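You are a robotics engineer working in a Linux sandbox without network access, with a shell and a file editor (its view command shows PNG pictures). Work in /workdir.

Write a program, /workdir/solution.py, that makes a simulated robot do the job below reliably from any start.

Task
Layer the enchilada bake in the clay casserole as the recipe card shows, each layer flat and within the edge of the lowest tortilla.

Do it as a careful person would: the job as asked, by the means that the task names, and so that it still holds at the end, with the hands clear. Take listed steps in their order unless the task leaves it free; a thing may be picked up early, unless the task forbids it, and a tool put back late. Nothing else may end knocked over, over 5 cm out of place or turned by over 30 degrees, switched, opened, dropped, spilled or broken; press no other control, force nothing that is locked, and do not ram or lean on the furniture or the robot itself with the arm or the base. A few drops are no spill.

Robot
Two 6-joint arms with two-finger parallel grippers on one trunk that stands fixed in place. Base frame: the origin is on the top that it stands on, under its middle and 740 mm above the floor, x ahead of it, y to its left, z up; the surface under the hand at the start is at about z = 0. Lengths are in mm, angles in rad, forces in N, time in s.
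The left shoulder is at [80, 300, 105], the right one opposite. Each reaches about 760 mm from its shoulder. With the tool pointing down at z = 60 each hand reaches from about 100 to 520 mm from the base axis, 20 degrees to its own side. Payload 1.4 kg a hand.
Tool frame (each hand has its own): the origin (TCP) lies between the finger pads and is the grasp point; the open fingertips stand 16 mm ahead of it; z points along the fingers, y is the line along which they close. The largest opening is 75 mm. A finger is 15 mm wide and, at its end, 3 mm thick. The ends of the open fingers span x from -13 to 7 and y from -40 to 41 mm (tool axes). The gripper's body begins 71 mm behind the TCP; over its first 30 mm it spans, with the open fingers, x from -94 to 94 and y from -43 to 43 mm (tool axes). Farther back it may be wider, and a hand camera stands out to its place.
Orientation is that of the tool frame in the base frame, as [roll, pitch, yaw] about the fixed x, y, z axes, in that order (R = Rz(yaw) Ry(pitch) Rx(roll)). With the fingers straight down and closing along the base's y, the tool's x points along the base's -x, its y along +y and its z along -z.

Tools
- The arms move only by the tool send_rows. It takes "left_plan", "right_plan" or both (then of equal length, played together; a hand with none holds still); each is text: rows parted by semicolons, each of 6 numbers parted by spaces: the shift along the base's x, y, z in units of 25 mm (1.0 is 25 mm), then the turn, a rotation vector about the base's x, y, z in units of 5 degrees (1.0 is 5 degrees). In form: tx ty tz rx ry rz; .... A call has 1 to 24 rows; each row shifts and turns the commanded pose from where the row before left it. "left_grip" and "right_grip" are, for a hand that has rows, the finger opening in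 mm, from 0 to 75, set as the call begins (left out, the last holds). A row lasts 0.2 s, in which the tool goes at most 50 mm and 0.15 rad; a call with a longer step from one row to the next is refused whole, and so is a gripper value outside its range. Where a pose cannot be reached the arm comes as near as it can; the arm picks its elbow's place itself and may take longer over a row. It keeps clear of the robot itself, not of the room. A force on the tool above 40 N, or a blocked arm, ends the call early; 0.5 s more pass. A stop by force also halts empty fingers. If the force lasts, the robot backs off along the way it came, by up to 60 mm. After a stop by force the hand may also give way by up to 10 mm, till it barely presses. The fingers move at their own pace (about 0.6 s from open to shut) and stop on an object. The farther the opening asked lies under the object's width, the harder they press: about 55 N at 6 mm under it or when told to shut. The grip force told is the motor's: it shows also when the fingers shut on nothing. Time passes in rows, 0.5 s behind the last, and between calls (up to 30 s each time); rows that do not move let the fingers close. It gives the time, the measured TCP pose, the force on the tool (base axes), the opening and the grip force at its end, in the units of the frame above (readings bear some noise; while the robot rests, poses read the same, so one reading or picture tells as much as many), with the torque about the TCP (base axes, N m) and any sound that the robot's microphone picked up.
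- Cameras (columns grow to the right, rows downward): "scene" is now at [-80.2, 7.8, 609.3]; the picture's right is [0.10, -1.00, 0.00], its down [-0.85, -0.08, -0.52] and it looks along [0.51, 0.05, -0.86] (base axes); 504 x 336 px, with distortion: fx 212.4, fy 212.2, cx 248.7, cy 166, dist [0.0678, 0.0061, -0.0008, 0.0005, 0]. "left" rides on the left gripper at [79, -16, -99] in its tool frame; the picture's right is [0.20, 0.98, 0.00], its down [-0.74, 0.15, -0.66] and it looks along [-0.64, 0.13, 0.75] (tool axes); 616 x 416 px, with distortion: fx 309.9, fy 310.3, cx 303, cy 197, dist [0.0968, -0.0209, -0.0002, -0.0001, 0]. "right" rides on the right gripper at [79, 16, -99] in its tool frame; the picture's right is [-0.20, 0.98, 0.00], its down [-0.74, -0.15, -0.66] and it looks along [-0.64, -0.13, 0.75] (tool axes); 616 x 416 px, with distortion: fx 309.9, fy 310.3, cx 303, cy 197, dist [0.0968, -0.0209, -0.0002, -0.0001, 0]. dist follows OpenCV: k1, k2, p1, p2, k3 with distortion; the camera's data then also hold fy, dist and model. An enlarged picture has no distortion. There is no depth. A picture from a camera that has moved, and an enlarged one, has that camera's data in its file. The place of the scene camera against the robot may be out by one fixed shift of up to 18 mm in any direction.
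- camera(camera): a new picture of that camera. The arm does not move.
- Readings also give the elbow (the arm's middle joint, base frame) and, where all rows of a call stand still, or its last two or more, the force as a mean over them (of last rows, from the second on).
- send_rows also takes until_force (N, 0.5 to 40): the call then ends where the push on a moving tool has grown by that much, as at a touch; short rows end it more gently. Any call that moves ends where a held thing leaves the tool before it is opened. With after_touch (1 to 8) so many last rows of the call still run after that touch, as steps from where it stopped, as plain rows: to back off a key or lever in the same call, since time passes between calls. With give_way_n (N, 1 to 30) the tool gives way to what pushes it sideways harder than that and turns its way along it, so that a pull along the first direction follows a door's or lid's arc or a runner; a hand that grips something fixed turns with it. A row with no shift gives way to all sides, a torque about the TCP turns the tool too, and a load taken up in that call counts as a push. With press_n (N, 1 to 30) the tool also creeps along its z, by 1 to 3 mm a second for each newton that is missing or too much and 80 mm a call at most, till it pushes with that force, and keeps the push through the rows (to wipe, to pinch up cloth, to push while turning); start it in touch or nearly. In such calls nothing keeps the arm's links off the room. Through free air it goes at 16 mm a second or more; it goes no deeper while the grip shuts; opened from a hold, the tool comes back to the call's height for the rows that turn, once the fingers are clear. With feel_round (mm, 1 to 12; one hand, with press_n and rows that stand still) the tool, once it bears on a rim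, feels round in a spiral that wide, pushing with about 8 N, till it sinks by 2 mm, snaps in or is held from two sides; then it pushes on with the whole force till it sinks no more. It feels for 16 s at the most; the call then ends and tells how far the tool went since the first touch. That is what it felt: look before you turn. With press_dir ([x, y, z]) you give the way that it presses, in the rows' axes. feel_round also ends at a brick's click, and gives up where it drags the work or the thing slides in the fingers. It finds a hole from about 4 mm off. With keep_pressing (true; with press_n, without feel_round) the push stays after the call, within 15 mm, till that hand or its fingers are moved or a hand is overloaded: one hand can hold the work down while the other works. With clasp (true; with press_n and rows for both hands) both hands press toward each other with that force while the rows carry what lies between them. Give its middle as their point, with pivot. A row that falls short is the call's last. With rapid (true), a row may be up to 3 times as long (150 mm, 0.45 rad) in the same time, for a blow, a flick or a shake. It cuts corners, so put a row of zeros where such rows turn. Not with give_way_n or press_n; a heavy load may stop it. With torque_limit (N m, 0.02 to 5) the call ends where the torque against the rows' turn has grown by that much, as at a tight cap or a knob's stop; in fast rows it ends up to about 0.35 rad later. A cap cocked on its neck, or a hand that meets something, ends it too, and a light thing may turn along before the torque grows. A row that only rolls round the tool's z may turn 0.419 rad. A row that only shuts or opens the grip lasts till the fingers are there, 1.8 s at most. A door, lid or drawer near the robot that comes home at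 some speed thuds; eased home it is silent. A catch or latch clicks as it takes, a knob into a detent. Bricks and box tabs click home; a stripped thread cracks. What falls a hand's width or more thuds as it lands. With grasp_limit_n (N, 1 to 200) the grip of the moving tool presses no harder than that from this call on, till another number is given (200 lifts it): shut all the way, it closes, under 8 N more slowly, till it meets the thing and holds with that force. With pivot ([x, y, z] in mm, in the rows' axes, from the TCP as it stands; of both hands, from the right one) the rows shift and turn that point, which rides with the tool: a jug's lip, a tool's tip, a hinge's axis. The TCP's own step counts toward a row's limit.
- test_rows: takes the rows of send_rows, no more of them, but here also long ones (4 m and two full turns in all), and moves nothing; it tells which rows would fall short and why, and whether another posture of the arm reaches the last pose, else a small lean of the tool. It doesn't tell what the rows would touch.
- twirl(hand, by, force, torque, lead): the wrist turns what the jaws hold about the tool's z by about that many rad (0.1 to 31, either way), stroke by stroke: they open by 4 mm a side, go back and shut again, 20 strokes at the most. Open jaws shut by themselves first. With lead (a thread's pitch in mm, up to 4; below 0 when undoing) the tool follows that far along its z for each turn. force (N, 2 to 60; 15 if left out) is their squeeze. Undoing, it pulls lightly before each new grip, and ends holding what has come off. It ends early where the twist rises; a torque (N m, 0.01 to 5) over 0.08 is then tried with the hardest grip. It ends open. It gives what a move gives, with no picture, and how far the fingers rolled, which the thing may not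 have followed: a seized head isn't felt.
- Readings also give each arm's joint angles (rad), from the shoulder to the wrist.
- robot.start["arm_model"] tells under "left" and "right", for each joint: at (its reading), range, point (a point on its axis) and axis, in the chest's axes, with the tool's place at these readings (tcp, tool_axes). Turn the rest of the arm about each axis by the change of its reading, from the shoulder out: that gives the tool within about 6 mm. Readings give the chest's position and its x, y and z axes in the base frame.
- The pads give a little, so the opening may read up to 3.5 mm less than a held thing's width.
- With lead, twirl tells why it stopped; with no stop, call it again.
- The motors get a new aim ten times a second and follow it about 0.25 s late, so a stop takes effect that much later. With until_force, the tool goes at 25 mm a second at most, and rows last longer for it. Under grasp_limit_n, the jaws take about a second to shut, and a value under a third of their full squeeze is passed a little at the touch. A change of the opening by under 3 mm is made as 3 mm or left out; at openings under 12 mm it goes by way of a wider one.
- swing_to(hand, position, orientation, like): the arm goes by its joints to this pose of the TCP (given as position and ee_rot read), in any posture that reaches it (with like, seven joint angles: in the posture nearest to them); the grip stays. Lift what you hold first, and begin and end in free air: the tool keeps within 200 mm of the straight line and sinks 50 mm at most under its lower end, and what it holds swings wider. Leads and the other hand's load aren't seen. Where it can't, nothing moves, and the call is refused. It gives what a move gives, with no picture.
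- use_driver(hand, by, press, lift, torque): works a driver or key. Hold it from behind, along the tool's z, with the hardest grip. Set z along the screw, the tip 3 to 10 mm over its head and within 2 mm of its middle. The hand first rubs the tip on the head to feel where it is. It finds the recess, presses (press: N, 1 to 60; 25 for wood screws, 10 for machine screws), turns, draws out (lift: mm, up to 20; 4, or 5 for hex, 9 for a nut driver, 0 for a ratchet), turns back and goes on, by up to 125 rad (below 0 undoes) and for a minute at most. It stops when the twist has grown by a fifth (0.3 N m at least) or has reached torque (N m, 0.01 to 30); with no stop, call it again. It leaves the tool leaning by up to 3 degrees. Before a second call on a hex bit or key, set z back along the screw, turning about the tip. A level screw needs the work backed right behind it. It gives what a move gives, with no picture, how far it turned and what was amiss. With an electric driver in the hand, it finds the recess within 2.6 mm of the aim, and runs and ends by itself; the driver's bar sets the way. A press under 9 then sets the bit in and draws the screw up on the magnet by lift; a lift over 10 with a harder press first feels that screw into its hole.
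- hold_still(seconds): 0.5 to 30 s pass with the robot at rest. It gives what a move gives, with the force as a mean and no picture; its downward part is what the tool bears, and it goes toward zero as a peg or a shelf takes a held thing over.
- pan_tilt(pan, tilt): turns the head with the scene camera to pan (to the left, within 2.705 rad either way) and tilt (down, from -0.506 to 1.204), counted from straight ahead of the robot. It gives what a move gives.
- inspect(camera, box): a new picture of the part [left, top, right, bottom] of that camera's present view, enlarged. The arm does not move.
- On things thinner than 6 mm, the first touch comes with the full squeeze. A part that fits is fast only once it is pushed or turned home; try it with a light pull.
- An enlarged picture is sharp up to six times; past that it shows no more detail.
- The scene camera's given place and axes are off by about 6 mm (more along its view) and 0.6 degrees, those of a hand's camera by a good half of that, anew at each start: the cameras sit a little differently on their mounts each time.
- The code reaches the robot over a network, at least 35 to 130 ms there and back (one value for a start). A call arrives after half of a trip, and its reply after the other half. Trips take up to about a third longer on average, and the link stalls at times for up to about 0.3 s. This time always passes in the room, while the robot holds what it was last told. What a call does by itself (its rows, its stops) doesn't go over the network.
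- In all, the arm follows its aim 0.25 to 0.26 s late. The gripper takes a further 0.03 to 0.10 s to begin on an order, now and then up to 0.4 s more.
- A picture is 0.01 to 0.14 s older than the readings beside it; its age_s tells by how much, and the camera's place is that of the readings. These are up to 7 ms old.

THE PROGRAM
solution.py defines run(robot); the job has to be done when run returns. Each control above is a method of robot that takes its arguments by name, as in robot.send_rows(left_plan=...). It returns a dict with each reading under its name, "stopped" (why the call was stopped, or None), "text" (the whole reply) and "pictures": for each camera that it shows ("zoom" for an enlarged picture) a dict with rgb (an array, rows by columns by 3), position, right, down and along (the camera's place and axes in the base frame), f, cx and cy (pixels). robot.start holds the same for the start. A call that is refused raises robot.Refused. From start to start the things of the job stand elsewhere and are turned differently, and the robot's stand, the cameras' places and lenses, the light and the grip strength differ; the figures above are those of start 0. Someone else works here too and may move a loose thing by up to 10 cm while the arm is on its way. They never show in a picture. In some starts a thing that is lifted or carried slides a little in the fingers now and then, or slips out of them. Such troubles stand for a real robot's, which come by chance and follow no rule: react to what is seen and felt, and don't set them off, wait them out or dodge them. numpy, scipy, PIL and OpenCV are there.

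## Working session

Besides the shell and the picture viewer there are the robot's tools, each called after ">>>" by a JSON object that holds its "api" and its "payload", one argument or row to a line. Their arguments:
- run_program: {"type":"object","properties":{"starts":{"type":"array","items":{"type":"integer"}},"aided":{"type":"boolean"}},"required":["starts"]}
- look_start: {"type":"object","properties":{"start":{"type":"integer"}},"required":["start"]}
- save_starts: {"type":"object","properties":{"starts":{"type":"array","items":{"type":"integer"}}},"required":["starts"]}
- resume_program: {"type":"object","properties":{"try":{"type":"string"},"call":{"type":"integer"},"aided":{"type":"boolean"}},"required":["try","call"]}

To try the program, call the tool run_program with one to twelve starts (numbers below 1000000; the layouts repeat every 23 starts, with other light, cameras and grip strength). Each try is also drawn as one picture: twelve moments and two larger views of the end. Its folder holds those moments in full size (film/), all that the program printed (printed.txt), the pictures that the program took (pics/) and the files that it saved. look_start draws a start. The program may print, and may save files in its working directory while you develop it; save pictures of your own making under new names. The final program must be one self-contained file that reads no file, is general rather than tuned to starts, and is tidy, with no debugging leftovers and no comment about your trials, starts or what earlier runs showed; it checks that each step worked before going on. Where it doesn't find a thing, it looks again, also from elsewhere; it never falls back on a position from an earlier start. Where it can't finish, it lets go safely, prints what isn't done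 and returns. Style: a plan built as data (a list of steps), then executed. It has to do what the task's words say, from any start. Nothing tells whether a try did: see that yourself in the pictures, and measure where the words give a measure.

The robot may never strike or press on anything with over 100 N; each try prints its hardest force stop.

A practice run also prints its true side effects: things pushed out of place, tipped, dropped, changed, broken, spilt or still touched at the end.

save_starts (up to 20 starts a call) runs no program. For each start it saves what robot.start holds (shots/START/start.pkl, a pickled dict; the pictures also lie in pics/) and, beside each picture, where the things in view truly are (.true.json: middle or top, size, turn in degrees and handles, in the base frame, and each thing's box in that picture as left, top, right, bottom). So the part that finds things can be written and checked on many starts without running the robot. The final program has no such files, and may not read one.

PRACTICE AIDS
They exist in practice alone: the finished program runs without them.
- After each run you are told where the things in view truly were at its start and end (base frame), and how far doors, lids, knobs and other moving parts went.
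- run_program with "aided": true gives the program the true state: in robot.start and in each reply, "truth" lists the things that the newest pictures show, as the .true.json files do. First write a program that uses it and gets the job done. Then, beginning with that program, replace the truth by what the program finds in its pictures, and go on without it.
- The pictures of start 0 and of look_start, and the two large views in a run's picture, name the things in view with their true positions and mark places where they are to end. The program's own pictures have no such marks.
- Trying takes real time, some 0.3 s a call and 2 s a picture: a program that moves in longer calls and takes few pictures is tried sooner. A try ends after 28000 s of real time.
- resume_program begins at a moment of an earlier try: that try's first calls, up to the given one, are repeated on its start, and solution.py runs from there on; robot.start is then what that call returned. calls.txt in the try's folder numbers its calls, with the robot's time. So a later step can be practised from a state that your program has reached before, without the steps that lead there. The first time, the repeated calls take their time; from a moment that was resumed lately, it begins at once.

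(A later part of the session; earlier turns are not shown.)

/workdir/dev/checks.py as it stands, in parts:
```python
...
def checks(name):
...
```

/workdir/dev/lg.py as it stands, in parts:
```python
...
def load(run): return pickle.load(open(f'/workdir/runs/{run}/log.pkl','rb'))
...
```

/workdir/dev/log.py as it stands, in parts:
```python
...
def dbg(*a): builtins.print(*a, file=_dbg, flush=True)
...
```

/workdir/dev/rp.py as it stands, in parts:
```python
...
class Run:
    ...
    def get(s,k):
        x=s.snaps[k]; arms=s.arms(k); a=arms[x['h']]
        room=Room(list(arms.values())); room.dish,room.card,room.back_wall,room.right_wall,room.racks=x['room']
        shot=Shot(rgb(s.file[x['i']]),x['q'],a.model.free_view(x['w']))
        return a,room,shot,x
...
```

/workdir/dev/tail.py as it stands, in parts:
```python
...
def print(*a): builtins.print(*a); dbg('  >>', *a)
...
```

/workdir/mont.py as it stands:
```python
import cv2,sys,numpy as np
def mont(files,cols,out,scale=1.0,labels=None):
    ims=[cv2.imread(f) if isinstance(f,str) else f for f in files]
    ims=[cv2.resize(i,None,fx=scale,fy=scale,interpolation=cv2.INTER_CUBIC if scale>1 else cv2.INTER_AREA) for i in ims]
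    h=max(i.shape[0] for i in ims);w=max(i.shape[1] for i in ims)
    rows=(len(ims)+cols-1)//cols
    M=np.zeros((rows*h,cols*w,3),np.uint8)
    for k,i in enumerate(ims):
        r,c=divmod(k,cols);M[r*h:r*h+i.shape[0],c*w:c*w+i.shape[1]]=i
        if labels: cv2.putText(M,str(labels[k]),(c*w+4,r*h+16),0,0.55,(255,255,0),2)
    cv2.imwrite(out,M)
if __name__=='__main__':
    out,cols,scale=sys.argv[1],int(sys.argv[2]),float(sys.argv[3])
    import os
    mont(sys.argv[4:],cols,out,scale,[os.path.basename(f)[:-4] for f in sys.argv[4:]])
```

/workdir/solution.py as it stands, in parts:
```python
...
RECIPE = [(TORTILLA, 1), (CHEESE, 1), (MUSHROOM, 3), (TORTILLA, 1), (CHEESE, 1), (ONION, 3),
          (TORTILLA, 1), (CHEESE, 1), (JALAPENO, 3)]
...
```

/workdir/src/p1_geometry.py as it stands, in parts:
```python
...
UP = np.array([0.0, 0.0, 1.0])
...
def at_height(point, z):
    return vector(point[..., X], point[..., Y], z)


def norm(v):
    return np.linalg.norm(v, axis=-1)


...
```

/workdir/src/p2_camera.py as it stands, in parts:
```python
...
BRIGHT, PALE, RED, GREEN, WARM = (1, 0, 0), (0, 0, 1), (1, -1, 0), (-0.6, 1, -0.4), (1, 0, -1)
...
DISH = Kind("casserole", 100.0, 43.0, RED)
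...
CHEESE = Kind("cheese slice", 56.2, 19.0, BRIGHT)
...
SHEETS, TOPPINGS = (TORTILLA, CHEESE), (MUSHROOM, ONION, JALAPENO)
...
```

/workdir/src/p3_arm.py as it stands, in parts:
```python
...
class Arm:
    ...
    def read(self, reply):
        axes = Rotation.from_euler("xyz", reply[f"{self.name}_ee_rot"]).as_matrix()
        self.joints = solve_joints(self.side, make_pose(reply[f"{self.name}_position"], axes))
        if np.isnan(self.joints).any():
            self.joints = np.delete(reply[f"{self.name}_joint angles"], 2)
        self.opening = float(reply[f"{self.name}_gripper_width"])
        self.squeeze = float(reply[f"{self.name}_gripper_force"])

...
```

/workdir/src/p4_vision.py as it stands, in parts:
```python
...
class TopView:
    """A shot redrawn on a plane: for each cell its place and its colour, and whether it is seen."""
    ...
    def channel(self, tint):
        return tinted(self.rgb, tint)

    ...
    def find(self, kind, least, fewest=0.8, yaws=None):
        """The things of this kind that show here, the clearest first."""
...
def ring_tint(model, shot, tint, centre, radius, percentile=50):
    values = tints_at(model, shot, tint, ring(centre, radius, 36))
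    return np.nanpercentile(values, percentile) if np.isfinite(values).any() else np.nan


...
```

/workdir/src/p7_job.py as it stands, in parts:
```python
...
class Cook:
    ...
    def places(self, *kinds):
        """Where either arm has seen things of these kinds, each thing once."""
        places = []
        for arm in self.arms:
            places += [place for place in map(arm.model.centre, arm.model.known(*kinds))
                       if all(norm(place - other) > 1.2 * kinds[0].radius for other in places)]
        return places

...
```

```bash
cd /workdir && cat dev/rp.py dev/checks.py tmp/c3.py dev/sub.py
```

```text
"""Replay helper: Run(name) gives snaps with shots and models."""
import pickle, glob, os, sys, json, numpy as np, cv2
os.environ['OMP_NUM_THREADS']='1'
sys.path.insert(0,'/workdir')
exec(''.join(open(f).read() for f in sorted(glob.glob('/workdir/src/p*.py'))))
from mont import mont
np.set_printoptions(precision=1, suppress=True, linewidth=170)
KINDS={k.name:k for k in (DISH,*SHEETS,*TOPPINGS)}
def rgb(f): return cv2.imread(f)[...,::-1].copy()
class Run:
    def __init__(s,name):
        s.dir=f'/workdir/runs/{name}'; s.name=name
        s.st,s.calls=pickle.load(open(s.dir+'/log.pkl','rb')); s.snaps=pickle.load(open(s.dir+'/snaps.pkl','rb'))
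        files=[f for f in sorted(glob.glob(s.dir+'/pics/*.png'),key=lambda f:int(os.path.basename(f).split('_')[0])) if not os.path.basename(f).startswith('000')]
        cams=[i for i,c in enumerate(s.calls) if c[3].get('pictures')]
        s.file=dict(zip(cams,files))
        for c in s.st['pictures']: s.st['pictures'][c]['rgb']=rgb(f'{s.dir}/pics/000_{c}.png')
        class R: start=s.st
        s.R=R
    def arms(s,k,before=False):
        """both arms as at snap k (state right after the look, before any fitting)"""
        arms={n:Arm(s.R,n) for n in SIDES}
        for n,a in arms.items():
            sn=[x for x in s.snaps[:k+1] if x['h']==n]
            if not sn: continue
            x=sn[-1]; m=a.model
            m.state=x['state'].copy(); m.covariance=x['cov'].astype(float); m.last=x['q']
            m.covariance=(m.covariance+m.covariance.T)/2+np.diag(np.diag(m.covariance))*1e-5
            m.landmarks=[Landmark(KINDS[nm],ix.copy(),y,su,Lie(**li[0]) if li and li[0] else Lie()) for nm,ix,y,su,*li in x['marks']]
            a.joints=a.aim=x['q']; a.opening=x['w']
        return arms
    def get(s,k):
        x=s.snaps[k]; arms=s.arms(k); a=arms[x['h']]
        room=Room(list(arms.values())); room.dish,room.card,room.back_wall,room.right_wall,room.racks=x['room']
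        shot=Shot(rgb(s.file[x['i']]),x['q'],a.model.free_view(x['w']))
        return a,room,shot,x
    def truth(s,k): return s.calls[s.snaps[k]['i']][3].get('truth') or []
    def img(s,k): return cv2.imread(s.file[s.snaps[k]['i']])
    def list(s,f=lambda x:True):
        for k,x in enumerate(s.snaps):
            if f(x): print(k,x['i']+1,x['h'][0],x['step'][:28],'/'.join(x['fn'][:2]),round(x['w']))
exec(open('/workdir/dev/rp.py').read())
def checks(name):
    r=Run(name); out=[]
    for k,x in enumerate(r.snaps):
        if x['step'].startswith('check') and (k+1==len(r.snaps) or r.snaps[k+1]['step']!=x['step']):
            a,room,shot,x=r.get(k); m=a.model; spot_rounds(m,shot)
            if not m.known(DISH): continue
            L=int(x['step'][-1]); T=r.truth(k); d=[t for t in T if 'cass' in t['name']]
            out.append(dict(run=name,k=k,layer=L,kind=RECIPE[L-1][0],model=m,shot=shot,stack=at_height(m.centre(m.known(DISH)[0])+x['off'],x['height']),T=T,dc=at_height(np.array(d[0]['centre'],float),0) if d else None,off=x['off']))
    return out
if __name__=='__main__':
    C=[c for p in sys.argv[1:] for d in sorted(glob.glob(f'/workdir/runs/{p}_start*')) for c in checks(os.path.basename(d))]
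    pickle.dump(C,open('/workdir/tmp/checks.pkl','wb')); print(len(C))
    runs=sorted({c['run'] for c in C})[:7]; ims=[]
    for n in runs:
        row=[np.zeros((201,201,3),np.uint8)]*9
        for c in C:
            if c['run']==n:
                v=TopView(c['model'],c['shot'],c['stack']+(10 if c['kind'] in TOPPINGS else 2)*UP,100,1.0); row[c['layer']-1]=np.uint8(v.rgb*v.seen[...,None])[::-1,::-1,::-1]
        ims.append(np.hstack(row))
    cv2.imwrite('/workdir/tmp/z1.png',np.vstack(ims))
exec(open('/workdir/dev/rp.py').read())
C=pickle.load(open('tmp/checks.pkl','rb'))
np.set_printoptions(precision=2)
res={}
for c in C:
    K=RECIPE[c['layer']-1][0]; m,shot=c['model'],c['shot']
    for l in m.landmarks: l.kind=KINDS[l.kind.name]
    if K in SHEETS:
        v=TopView(m,shot,c['stack']+2*UP,90,2.0); r=norm(v.places-v.places[45,45]); red=v.smoothed(v.channel(RED),2); mid=v.seen&(r<32)
        wall=ring_tint(m,shot,RED,at_height(c['stack']-c['off'],25),90)
        inner=v.seen&(r<K.radius-20)
        res.setdefault(K.name,[]).append((red[mid].std(),np.median(red[mid]),wall,(red[inner]>0.5*(wall+np.median(red[mid]))).mean(),np.percentile(red[inner],97)))
    for k in TOPPINGS:
        if K is k or (K is CHEESE and RECIPE[c['layer']][0] is k):
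            top=c['stack']+(10 if K is k else 12)*UP
            v=TopView(m,shot,top,100,1.5); kk=k if k.face else replace(k,tint=(-1,0,0))
            S=[s for s in v.find(kk,0.15) if norm(s.centre-top)<72]
            T=[np.array(t['centre'])-c['dc']-c['off'] for t in c['T'] if k.name[:4] in t['name'] and norm((t['centre']-c['dc'])[:2])<80]
            for s in S:
                ok=any(norm((s.centre-top-t)[:2])<12 for t in T); near=any(norm(o.centre-s.centre)<22 and o.score>s.score for o in S)
                if ok or not near: res.setdefault((k.name,ok),[]).append((s.score,fine_lines(m,shot,s.centre),ring_tint(m,shot,GREEN,s.centre,10)-ring_tint(m,shot,GREEN,top,5),ring_tint(m,shot,(0,-1,1),s.centre,7)-ring_tint(m,shot,(0,-1,1),top,5),norm(s.centre-top)))
for k,v in res.items(): print(k,len(v),*np.percentile(v,[0,10,50,90,100],axis=0).T)
def sub(p,*pairs):
    p='/workdir/src/'+p if '/' not in p else p
    s=open(p).read()
    for a,b in pairs:
        assert s.count(a)==1,(p,s.count(a),a)
        s=s.replace(a,b)
    open(p,'w').write(s)
```

```bash
cd /workdir && python3 - <<'E'
import pickle,collections
L=pickle.load(open('tmp/layouts.pkl','rb'))
for n in (0,1,2,3): print(n,collections.Counter(t['name'].rstrip('0123456789 ') for t in L[n]))
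E
cat > tmp/c4.py <<'E'
exec(open('/workdir/dev/rp.py').read())
C=pickle.load(open('tmp/checks.pkl','rb'))
np.set_printoptions(precision=2)
res={}
for c in C:
    K=RECIPE[c['layer']-1][0]; m,shot=c['model'],c['shot']
    v=TopView(m,shot,c['stack']+2*UP,46,2.0); mid=v.seen&(norm(v.places-v.places[23,23])<46)
    dish=at_height(c['stack']-c['off'],DISH.height)
    row=[]
    for t in (RED,(0,1,-1),GREEN):
        row.append(np.median(v.channel(t)[mid])-ring_tint(m,shot,t,dish,97))
    row.append(np.median(v.channel(GREEN)[mid])-shot.plain_green)
    row.append(np.median(v.channel(GREEN)[mid]))
    res.setdefault(K.name,[]).append(row)
for k,v in res.items(): print(k[:6],len(v),*np.percentile(v,[0,50,100],axis=0).T)
E
python3 tmp/c4.py; ls runs | tail -14
```

```text
0 Counter({'sauced tortilla': 3, 'cheese slice': 3, 'mushroom slice': 3, 'onion slice': 3, 'jalapeno ring': 3, 'clay casserole': 1, 'square slatted rack': 1, 'long slatted rack': 1, 'filling board': 1})
1 Counter({'sauced tortilla': 3, 'cheese slice': 3, 'mushroom slice': 3, 'onion slice': 3, 'jalapeno ring': 3, 'clay casserole': 1, 'square slatted rack': 1})
2 Counter({'sauced tortilla': 3, 'cheese slice': 3, 'mushroom slice': 3, 'onion slice': 3, 'jalapeno ring': 3, 'clay casserole': 1, 'filling board': 1, 'long slatted rack': 1, 'square slatted rack': 1, 'recipe card': 1})
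3 Counter({'sauced tortilla': 3, 'cheese slice': 3, 'mushroom slice': 3, 'onion slice': 3, 'jalapeno ring': 3, 'clay casserole': 1, 'long slatted rack': 1})
tortil 36 [-0.31 -0.26 -0.19] [-0.    0.05  0.1 ] [0.15 0.18 0.19] [-0.01  0.03  0.04] [-0.03  0.01  0.04]
cheese 35 [-0.52 -0.44 -0.38] [-0.12 -0.01  0.1 ] [0.23 0.26 0.29] [0.08 0.11 0.15] [0.07 0.1  0.13]
mushro 12 [-0.46 -0.42 -0.39] [-0.14 -0.03  0.01] [0.21 0.23 0.25] [0.07 0.09 0.1 ] [0.06 0.07 0.1 ]
onion  12 [-0.49 -0.43 -0.39] [-0.11  0.    0.07] [0.23 0.25 0.26] [0.1  0.1  0.11] [0.08 0.09 0.11]
jalape 11 [-0.5  -0.43 -0.4 ] [-0.09  0.03  0.07] [0.26 0.27 0.3 ] [0.11 0.12 0.15] [0.08 0.11 0.14]
020_start22
020_start25
020_start26
020_start30
020_start31
020_start9
021_start11
021_start14
021_start15
021_start2
021_start26
021_start3
021_start8
021_start9
```

```bash
cd /workdir && cat > tmp/c5.py <<'E'
exec(open('/workdir/dev/rp.py').read())
C=pickle.load(open('tmp/checks.pkl','rb'))
np.set_printoptions(precision=2)
res={}
for c in C:
    K=RECIPE[c['layer']-1][0]; m,shot=c['model'],c['shot']
    for k in TOPPINGS:
        if K is k or (K is CHEESE and RECIPE[c['layer']][0] is k):
            top=c['stack']+(10 if K is k else 12)*UP
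            v=TopView(m,shot,top,110,1.5)
            T=[np.array(t['centre'])-c['dc']-c['off'] for t in c['T'] if k.name[:4] in t['name'] and norm((t['centre']-c['dc'])[:2])<80]
            for tint in ([PALE,(0,-1,1),(0,-2,2),(0,-2,2.5),(0,-3,3)] if k.face else [(-1,0,0),(-1,1,0)]):
                S=[s for s in v.find(replace(k,tint=tint),0.15) if norm(s.centre-top)<78]
                found=0
                for s in S:
                    ok=any(norm((s.centre-top-t)[:2])<12 for t in T); near=any(norm(o.centre-s.centre)<22 and o.score>s.score for o in S)
                    ref=np.median([ring_tint(m,shot,(0,-1,1),top,r,25) for r in (10,25,40)])
                    if ok or not near: res.setdefault((k.name[:4],str(tint),ok),[]).append((s.score,ring_tint(m,shot,(0,-1,1),s.centre,7)-ref,ring_tint(m,shot,GREEN,s.centre,7)-shot.plain_green))
for k,v in sorted(res.items()): print(k,len(v),*np.percentile(v,[0,10,50,90,100],axis=0).T)
E
python3 tmp/c5.py
```

```text
('jala', '(-1, 0, 0)', False) 163 [0.15 0.16 0.19 0.23 0.32] [nan nan nan nan nan] [nan nan nan nan nan]
('jala', '(-1, 0, 0)', True) 33 [0.56 0.57 0.59 0.61 0.63] [-0.09 -0.07  0.06  0.16  0.19] [0.11 0.13 0.18 0.22 0.24]
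('jala', '(-1, 1, 0)', False) 171 [0.15 0.16 0.18 0.22 0.26] [nan nan nan nan nan] [nan nan nan nan nan]
('jala', '(-1, 1, 0)', True) 33 [0.45 0.46 0.5  0.53 0.55] [-0.03  0.01  0.08  0.18  0.21] [0.1  0.11 0.17 0.19 0.2 ]
('mush', '(0, -1, 1)', False) 74 [0.15 0.15 0.17 0.19 0.21] [-0.07 -0.02  0.1   0.33  0.42] [-0.46 -0.41 -0.22  0.04  0.12]
('mush', '(0, -1, 1)', True) 36 [0.34 0.36 0.38 0.4  0.44] [0.18 0.19 0.24 0.27 0.29] [-0.    0.    0.    0.02  0.02]
('mush', '(0, -2, 2)', False) 109 [0.15 0.16 0.2  0.23 0.26] [nan nan nan nan nan] [nan nan nan nan nan]
('mush', '(0, -2, 2)', True) 36 [0.39 0.42 0.44 0.47 0.5 ] [0.19 0.19 0.24 0.27 0.29] [-0.    0.    0.    0.02  0.02]
('mush', '(0, -2, 2.5)', False) 109 [0.15 0.19 0.22 0.26 0.3 ] [-0.11 -0.04  0.06  0.3   0.42] [-0.49 -0.39 -0.16  0.11  0.13]
('mush', '(0, -2, 2.5)', True) 36 [0.42 0.52 0.54 0.57 0.57] [0.19 0.19 0.24 0.27 0.29] [-0.    0.    0.    0.02  0.02]
('mush', '(0, -3, 3)', False) 118 [0.15 0.18 0.22 0.25 0.3 ] [nan nan nan nan nan] [nan nan nan nan nan]
('mush', '(0, -3, 3)', True) 36 [0.41 0.44 0.47 0.5  0.53] [0.19 0.19 0.24 0.27 0.29] [-0.    0.    0.    0.02  0.02]
('mush', '(0, 0, 1)', False) 95 [0.17 0.2  0.24 0.29 0.31] [-0.1  -0.04  0.05  0.25  0.4 ] [-0.48 -0.4  -0.13  0.1   0.11]
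('mush', '(0, 0, 1)', True) 36 [0.33 0.45 0.49 0.53 0.55] [0.18 0.19 0.24 0.27 0.29] [-0.    0.    0.    0.02  0.02]
('onio', '(0, -1, 1)', False) 93 [0.15 0.21 0.24 0.33 0.36] [-0.21 -0.05  0.09  0.35  0.41] [-0.48 -0.43 -0.24  0.03  0.11]
('onio', '(0, -1, 1)', True) 36 [0.3  0.35 0.42 0.48 0.5 ] [0.13 0.16 0.21 0.24 0.26] [0.04 0.04 0.06 0.07 0.08]
('onio', '(0, -2, 2)', False) 100 [0.19 0.23 0.28 0.38 0.4 ] [-0.2  -0.07  0.09  0.35  0.41] [-0.48 -0.43 -0.22  0.1   0.14]
('onio', '(0, -2, 2)', True) 36 [0.38 0.44 0.52 0.58 0.59] [0.13 0.16 0.21 0.24 0.26] [0.04 0.04 0.06 0.07 0.08]
('onio', '(0, -2, 2.5)', False) 89 [0.22 0.28 0.34 0.4  0.44] [-0.2  -0.07  0.09  0.33  0.4 ] [-0.47 -0.43 -0.24  0.07  0.13]
('onio', '(0, -2, 2.5)', True) 36 [0.44 0.49 0.55 0.6  0.62] [0.12 0.15 0.21 0.23 0.25] [0.04 0.05 0.06 0.07 0.08]
('onio', '(0, -3, 3)', False) 98 [0.22 0.25 0.3  0.39 0.43] [nan nan nan nan nan] [nan nan nan nan nan]
('onio', '(0, -3, 3)', True) 36 [0.43 0.48 0.56 0.62 0.64] [0.13 0.16 0.21 0.24 0.26] [0.04 0.04 0.06 0.07 0.08]
('onio', '(0, 0, 1)', False) 87 [0.26 0.29 0.34 0.39 0.44] [-0.12 -0.05  0.05  0.23  0.4 ] [-0.49 -0.45 -0.2   0.11  0.13]
('onio', '(0, 0, 1)', True) 36 [0.38 0.41 0.47 0.52 0.53] [0.12 0.15 0.21 0.23 0.24] [0.05 0.05 0.06 0.07 0.08]
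```

```bash
cd /workdir && cat > tmp/c6.py <<'E'
exec(open('/workdir/dev/rp.py').read())
C=pickle.load(open('tmp/checks.pkl','rb'))
for k in TOPPINGS:
    R=[];tl=[]
    for c in C:
        if RECIPE[c['layer']-1][0] is k:
            for t in c['T']:
                if k.name[:4] in t['name'] and norm((t['centre']-c['dc'])[:2])<90:
                    R.append(norm((np.array(t['centre'])-c['dc']-c['off'])[:2])); tl.append((t.get('tilt',0),t['centre'][2]+5-c['stack'][2]-10))
    print(k.name,len(R),np.percentile(R,[0,10,50,90,100]),*np.percentile(tl,[0,50,90,100],axis=0).T)
E
python3 tmp/c6.py; cat > tmp/h1.py <<'E'
import pickle,numpy as np
L=pickle.load(open('tmp/layouts.pkl','rb'))
import re
for n in range(23):
    T=[np.array(t['centre'][:2]) for t in L[n] if 'tort' in t['name']]
    e=[l.split() for l in open(f'tmp/f{n}/dbg.txt') if ' edge ' in l][::2]
    print(n,[(x[1][0],int(np.linalg.norm(np.array(eval(x[2]))[:2]-[60,300 if x[1]=='left' else -300])),x[6]) for x in e])
E
python3 tmp/h1.py
```

```text
mushroom slice 36 [29.3 29.8 32.9 35.3 39.5] [0. 0. 0. 5.] [0. 0. 0. 2.]
onion slice 36 [27.3 30.3 33.9 36.8 38.2] [0. 0. 1. 1.] [0. 1. 1. 1.]
jalapeno ring 33 [29.3 30.6 33.5 35.7 36.8] [0. 1. 2. 8.] [1. 1. 1. 3.]
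0 [('l', 311, '57'), ('l', 376, '57'), ('l', 207, '61')]
1 [('l', 359, '57'), ('l', 233, '57'), ('l', 221, '69')]
2 [('l', 364, '57'), ('l', 303, '57'), ('l', 194, '69')]
3 [('r', 368, '57'), ('r', 506, '57'), ('r', 530, '57')]
4 [('l', 307, '57'), ('l', 401, '57'), ('l', 239, '69')]
5 [('l', 354, '57'), ('l', 300, '57'), ('l', 184, '69')]
6 [('l', 321, '57'), ('l', 396, '57'), ('l', 228, '57')]
7 [('l', 332, '57'), ('l', 405, '57'), ('l', 237, '69')]
8 [('l', 367, '57'), ('l', 262, '57'), ('l', 212, '69')]
9 [('l', 326, '57'), ('l', 399, '57'), ('l', 231, '57')]
10 [('l', 306, '57'), ('l', 185, '57'), ('l', 172, '69')]
11 [('l', 304, '57'), ('l', 399, '57'), ('l', 237, '57')]
12 [('l', 391, '57'), ('l', 284, '57'), ('l', 236, '69')]
13 [('l', 323, '57'), ('l', 245, '57'), ('l', 159, '69')]
14 [('l', 331, '57'), ('l', 207, '57'), ('l', 196, '69')]
15 [('l', 301, '57'), ('l', 397, '57'), ('l', 236, '69')]
16 [('l', 299, '57'), ('l', 389, '57'), ('l', 225, '69')]
17 [('l', 300, '57'), ('l', 381, '57'), ('l', 214, '69')]
18 [('l', 326, '57'), ('l', 399, '57'), ('l', 231, '57')]
19 [('l', 321, '57'), ('l', 216, '69'), ('l', 172, '69')]
20 [('l', 315, '57'), ('l', 389, '57'), ('l', 222, '69')]
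21 [('l', 350, '57'), ('l', 296, '57'), ('l', 180, '69')]
22 [('l', 348, '57'), ('l', 260, '57'), ('l', 185, '69')]
```

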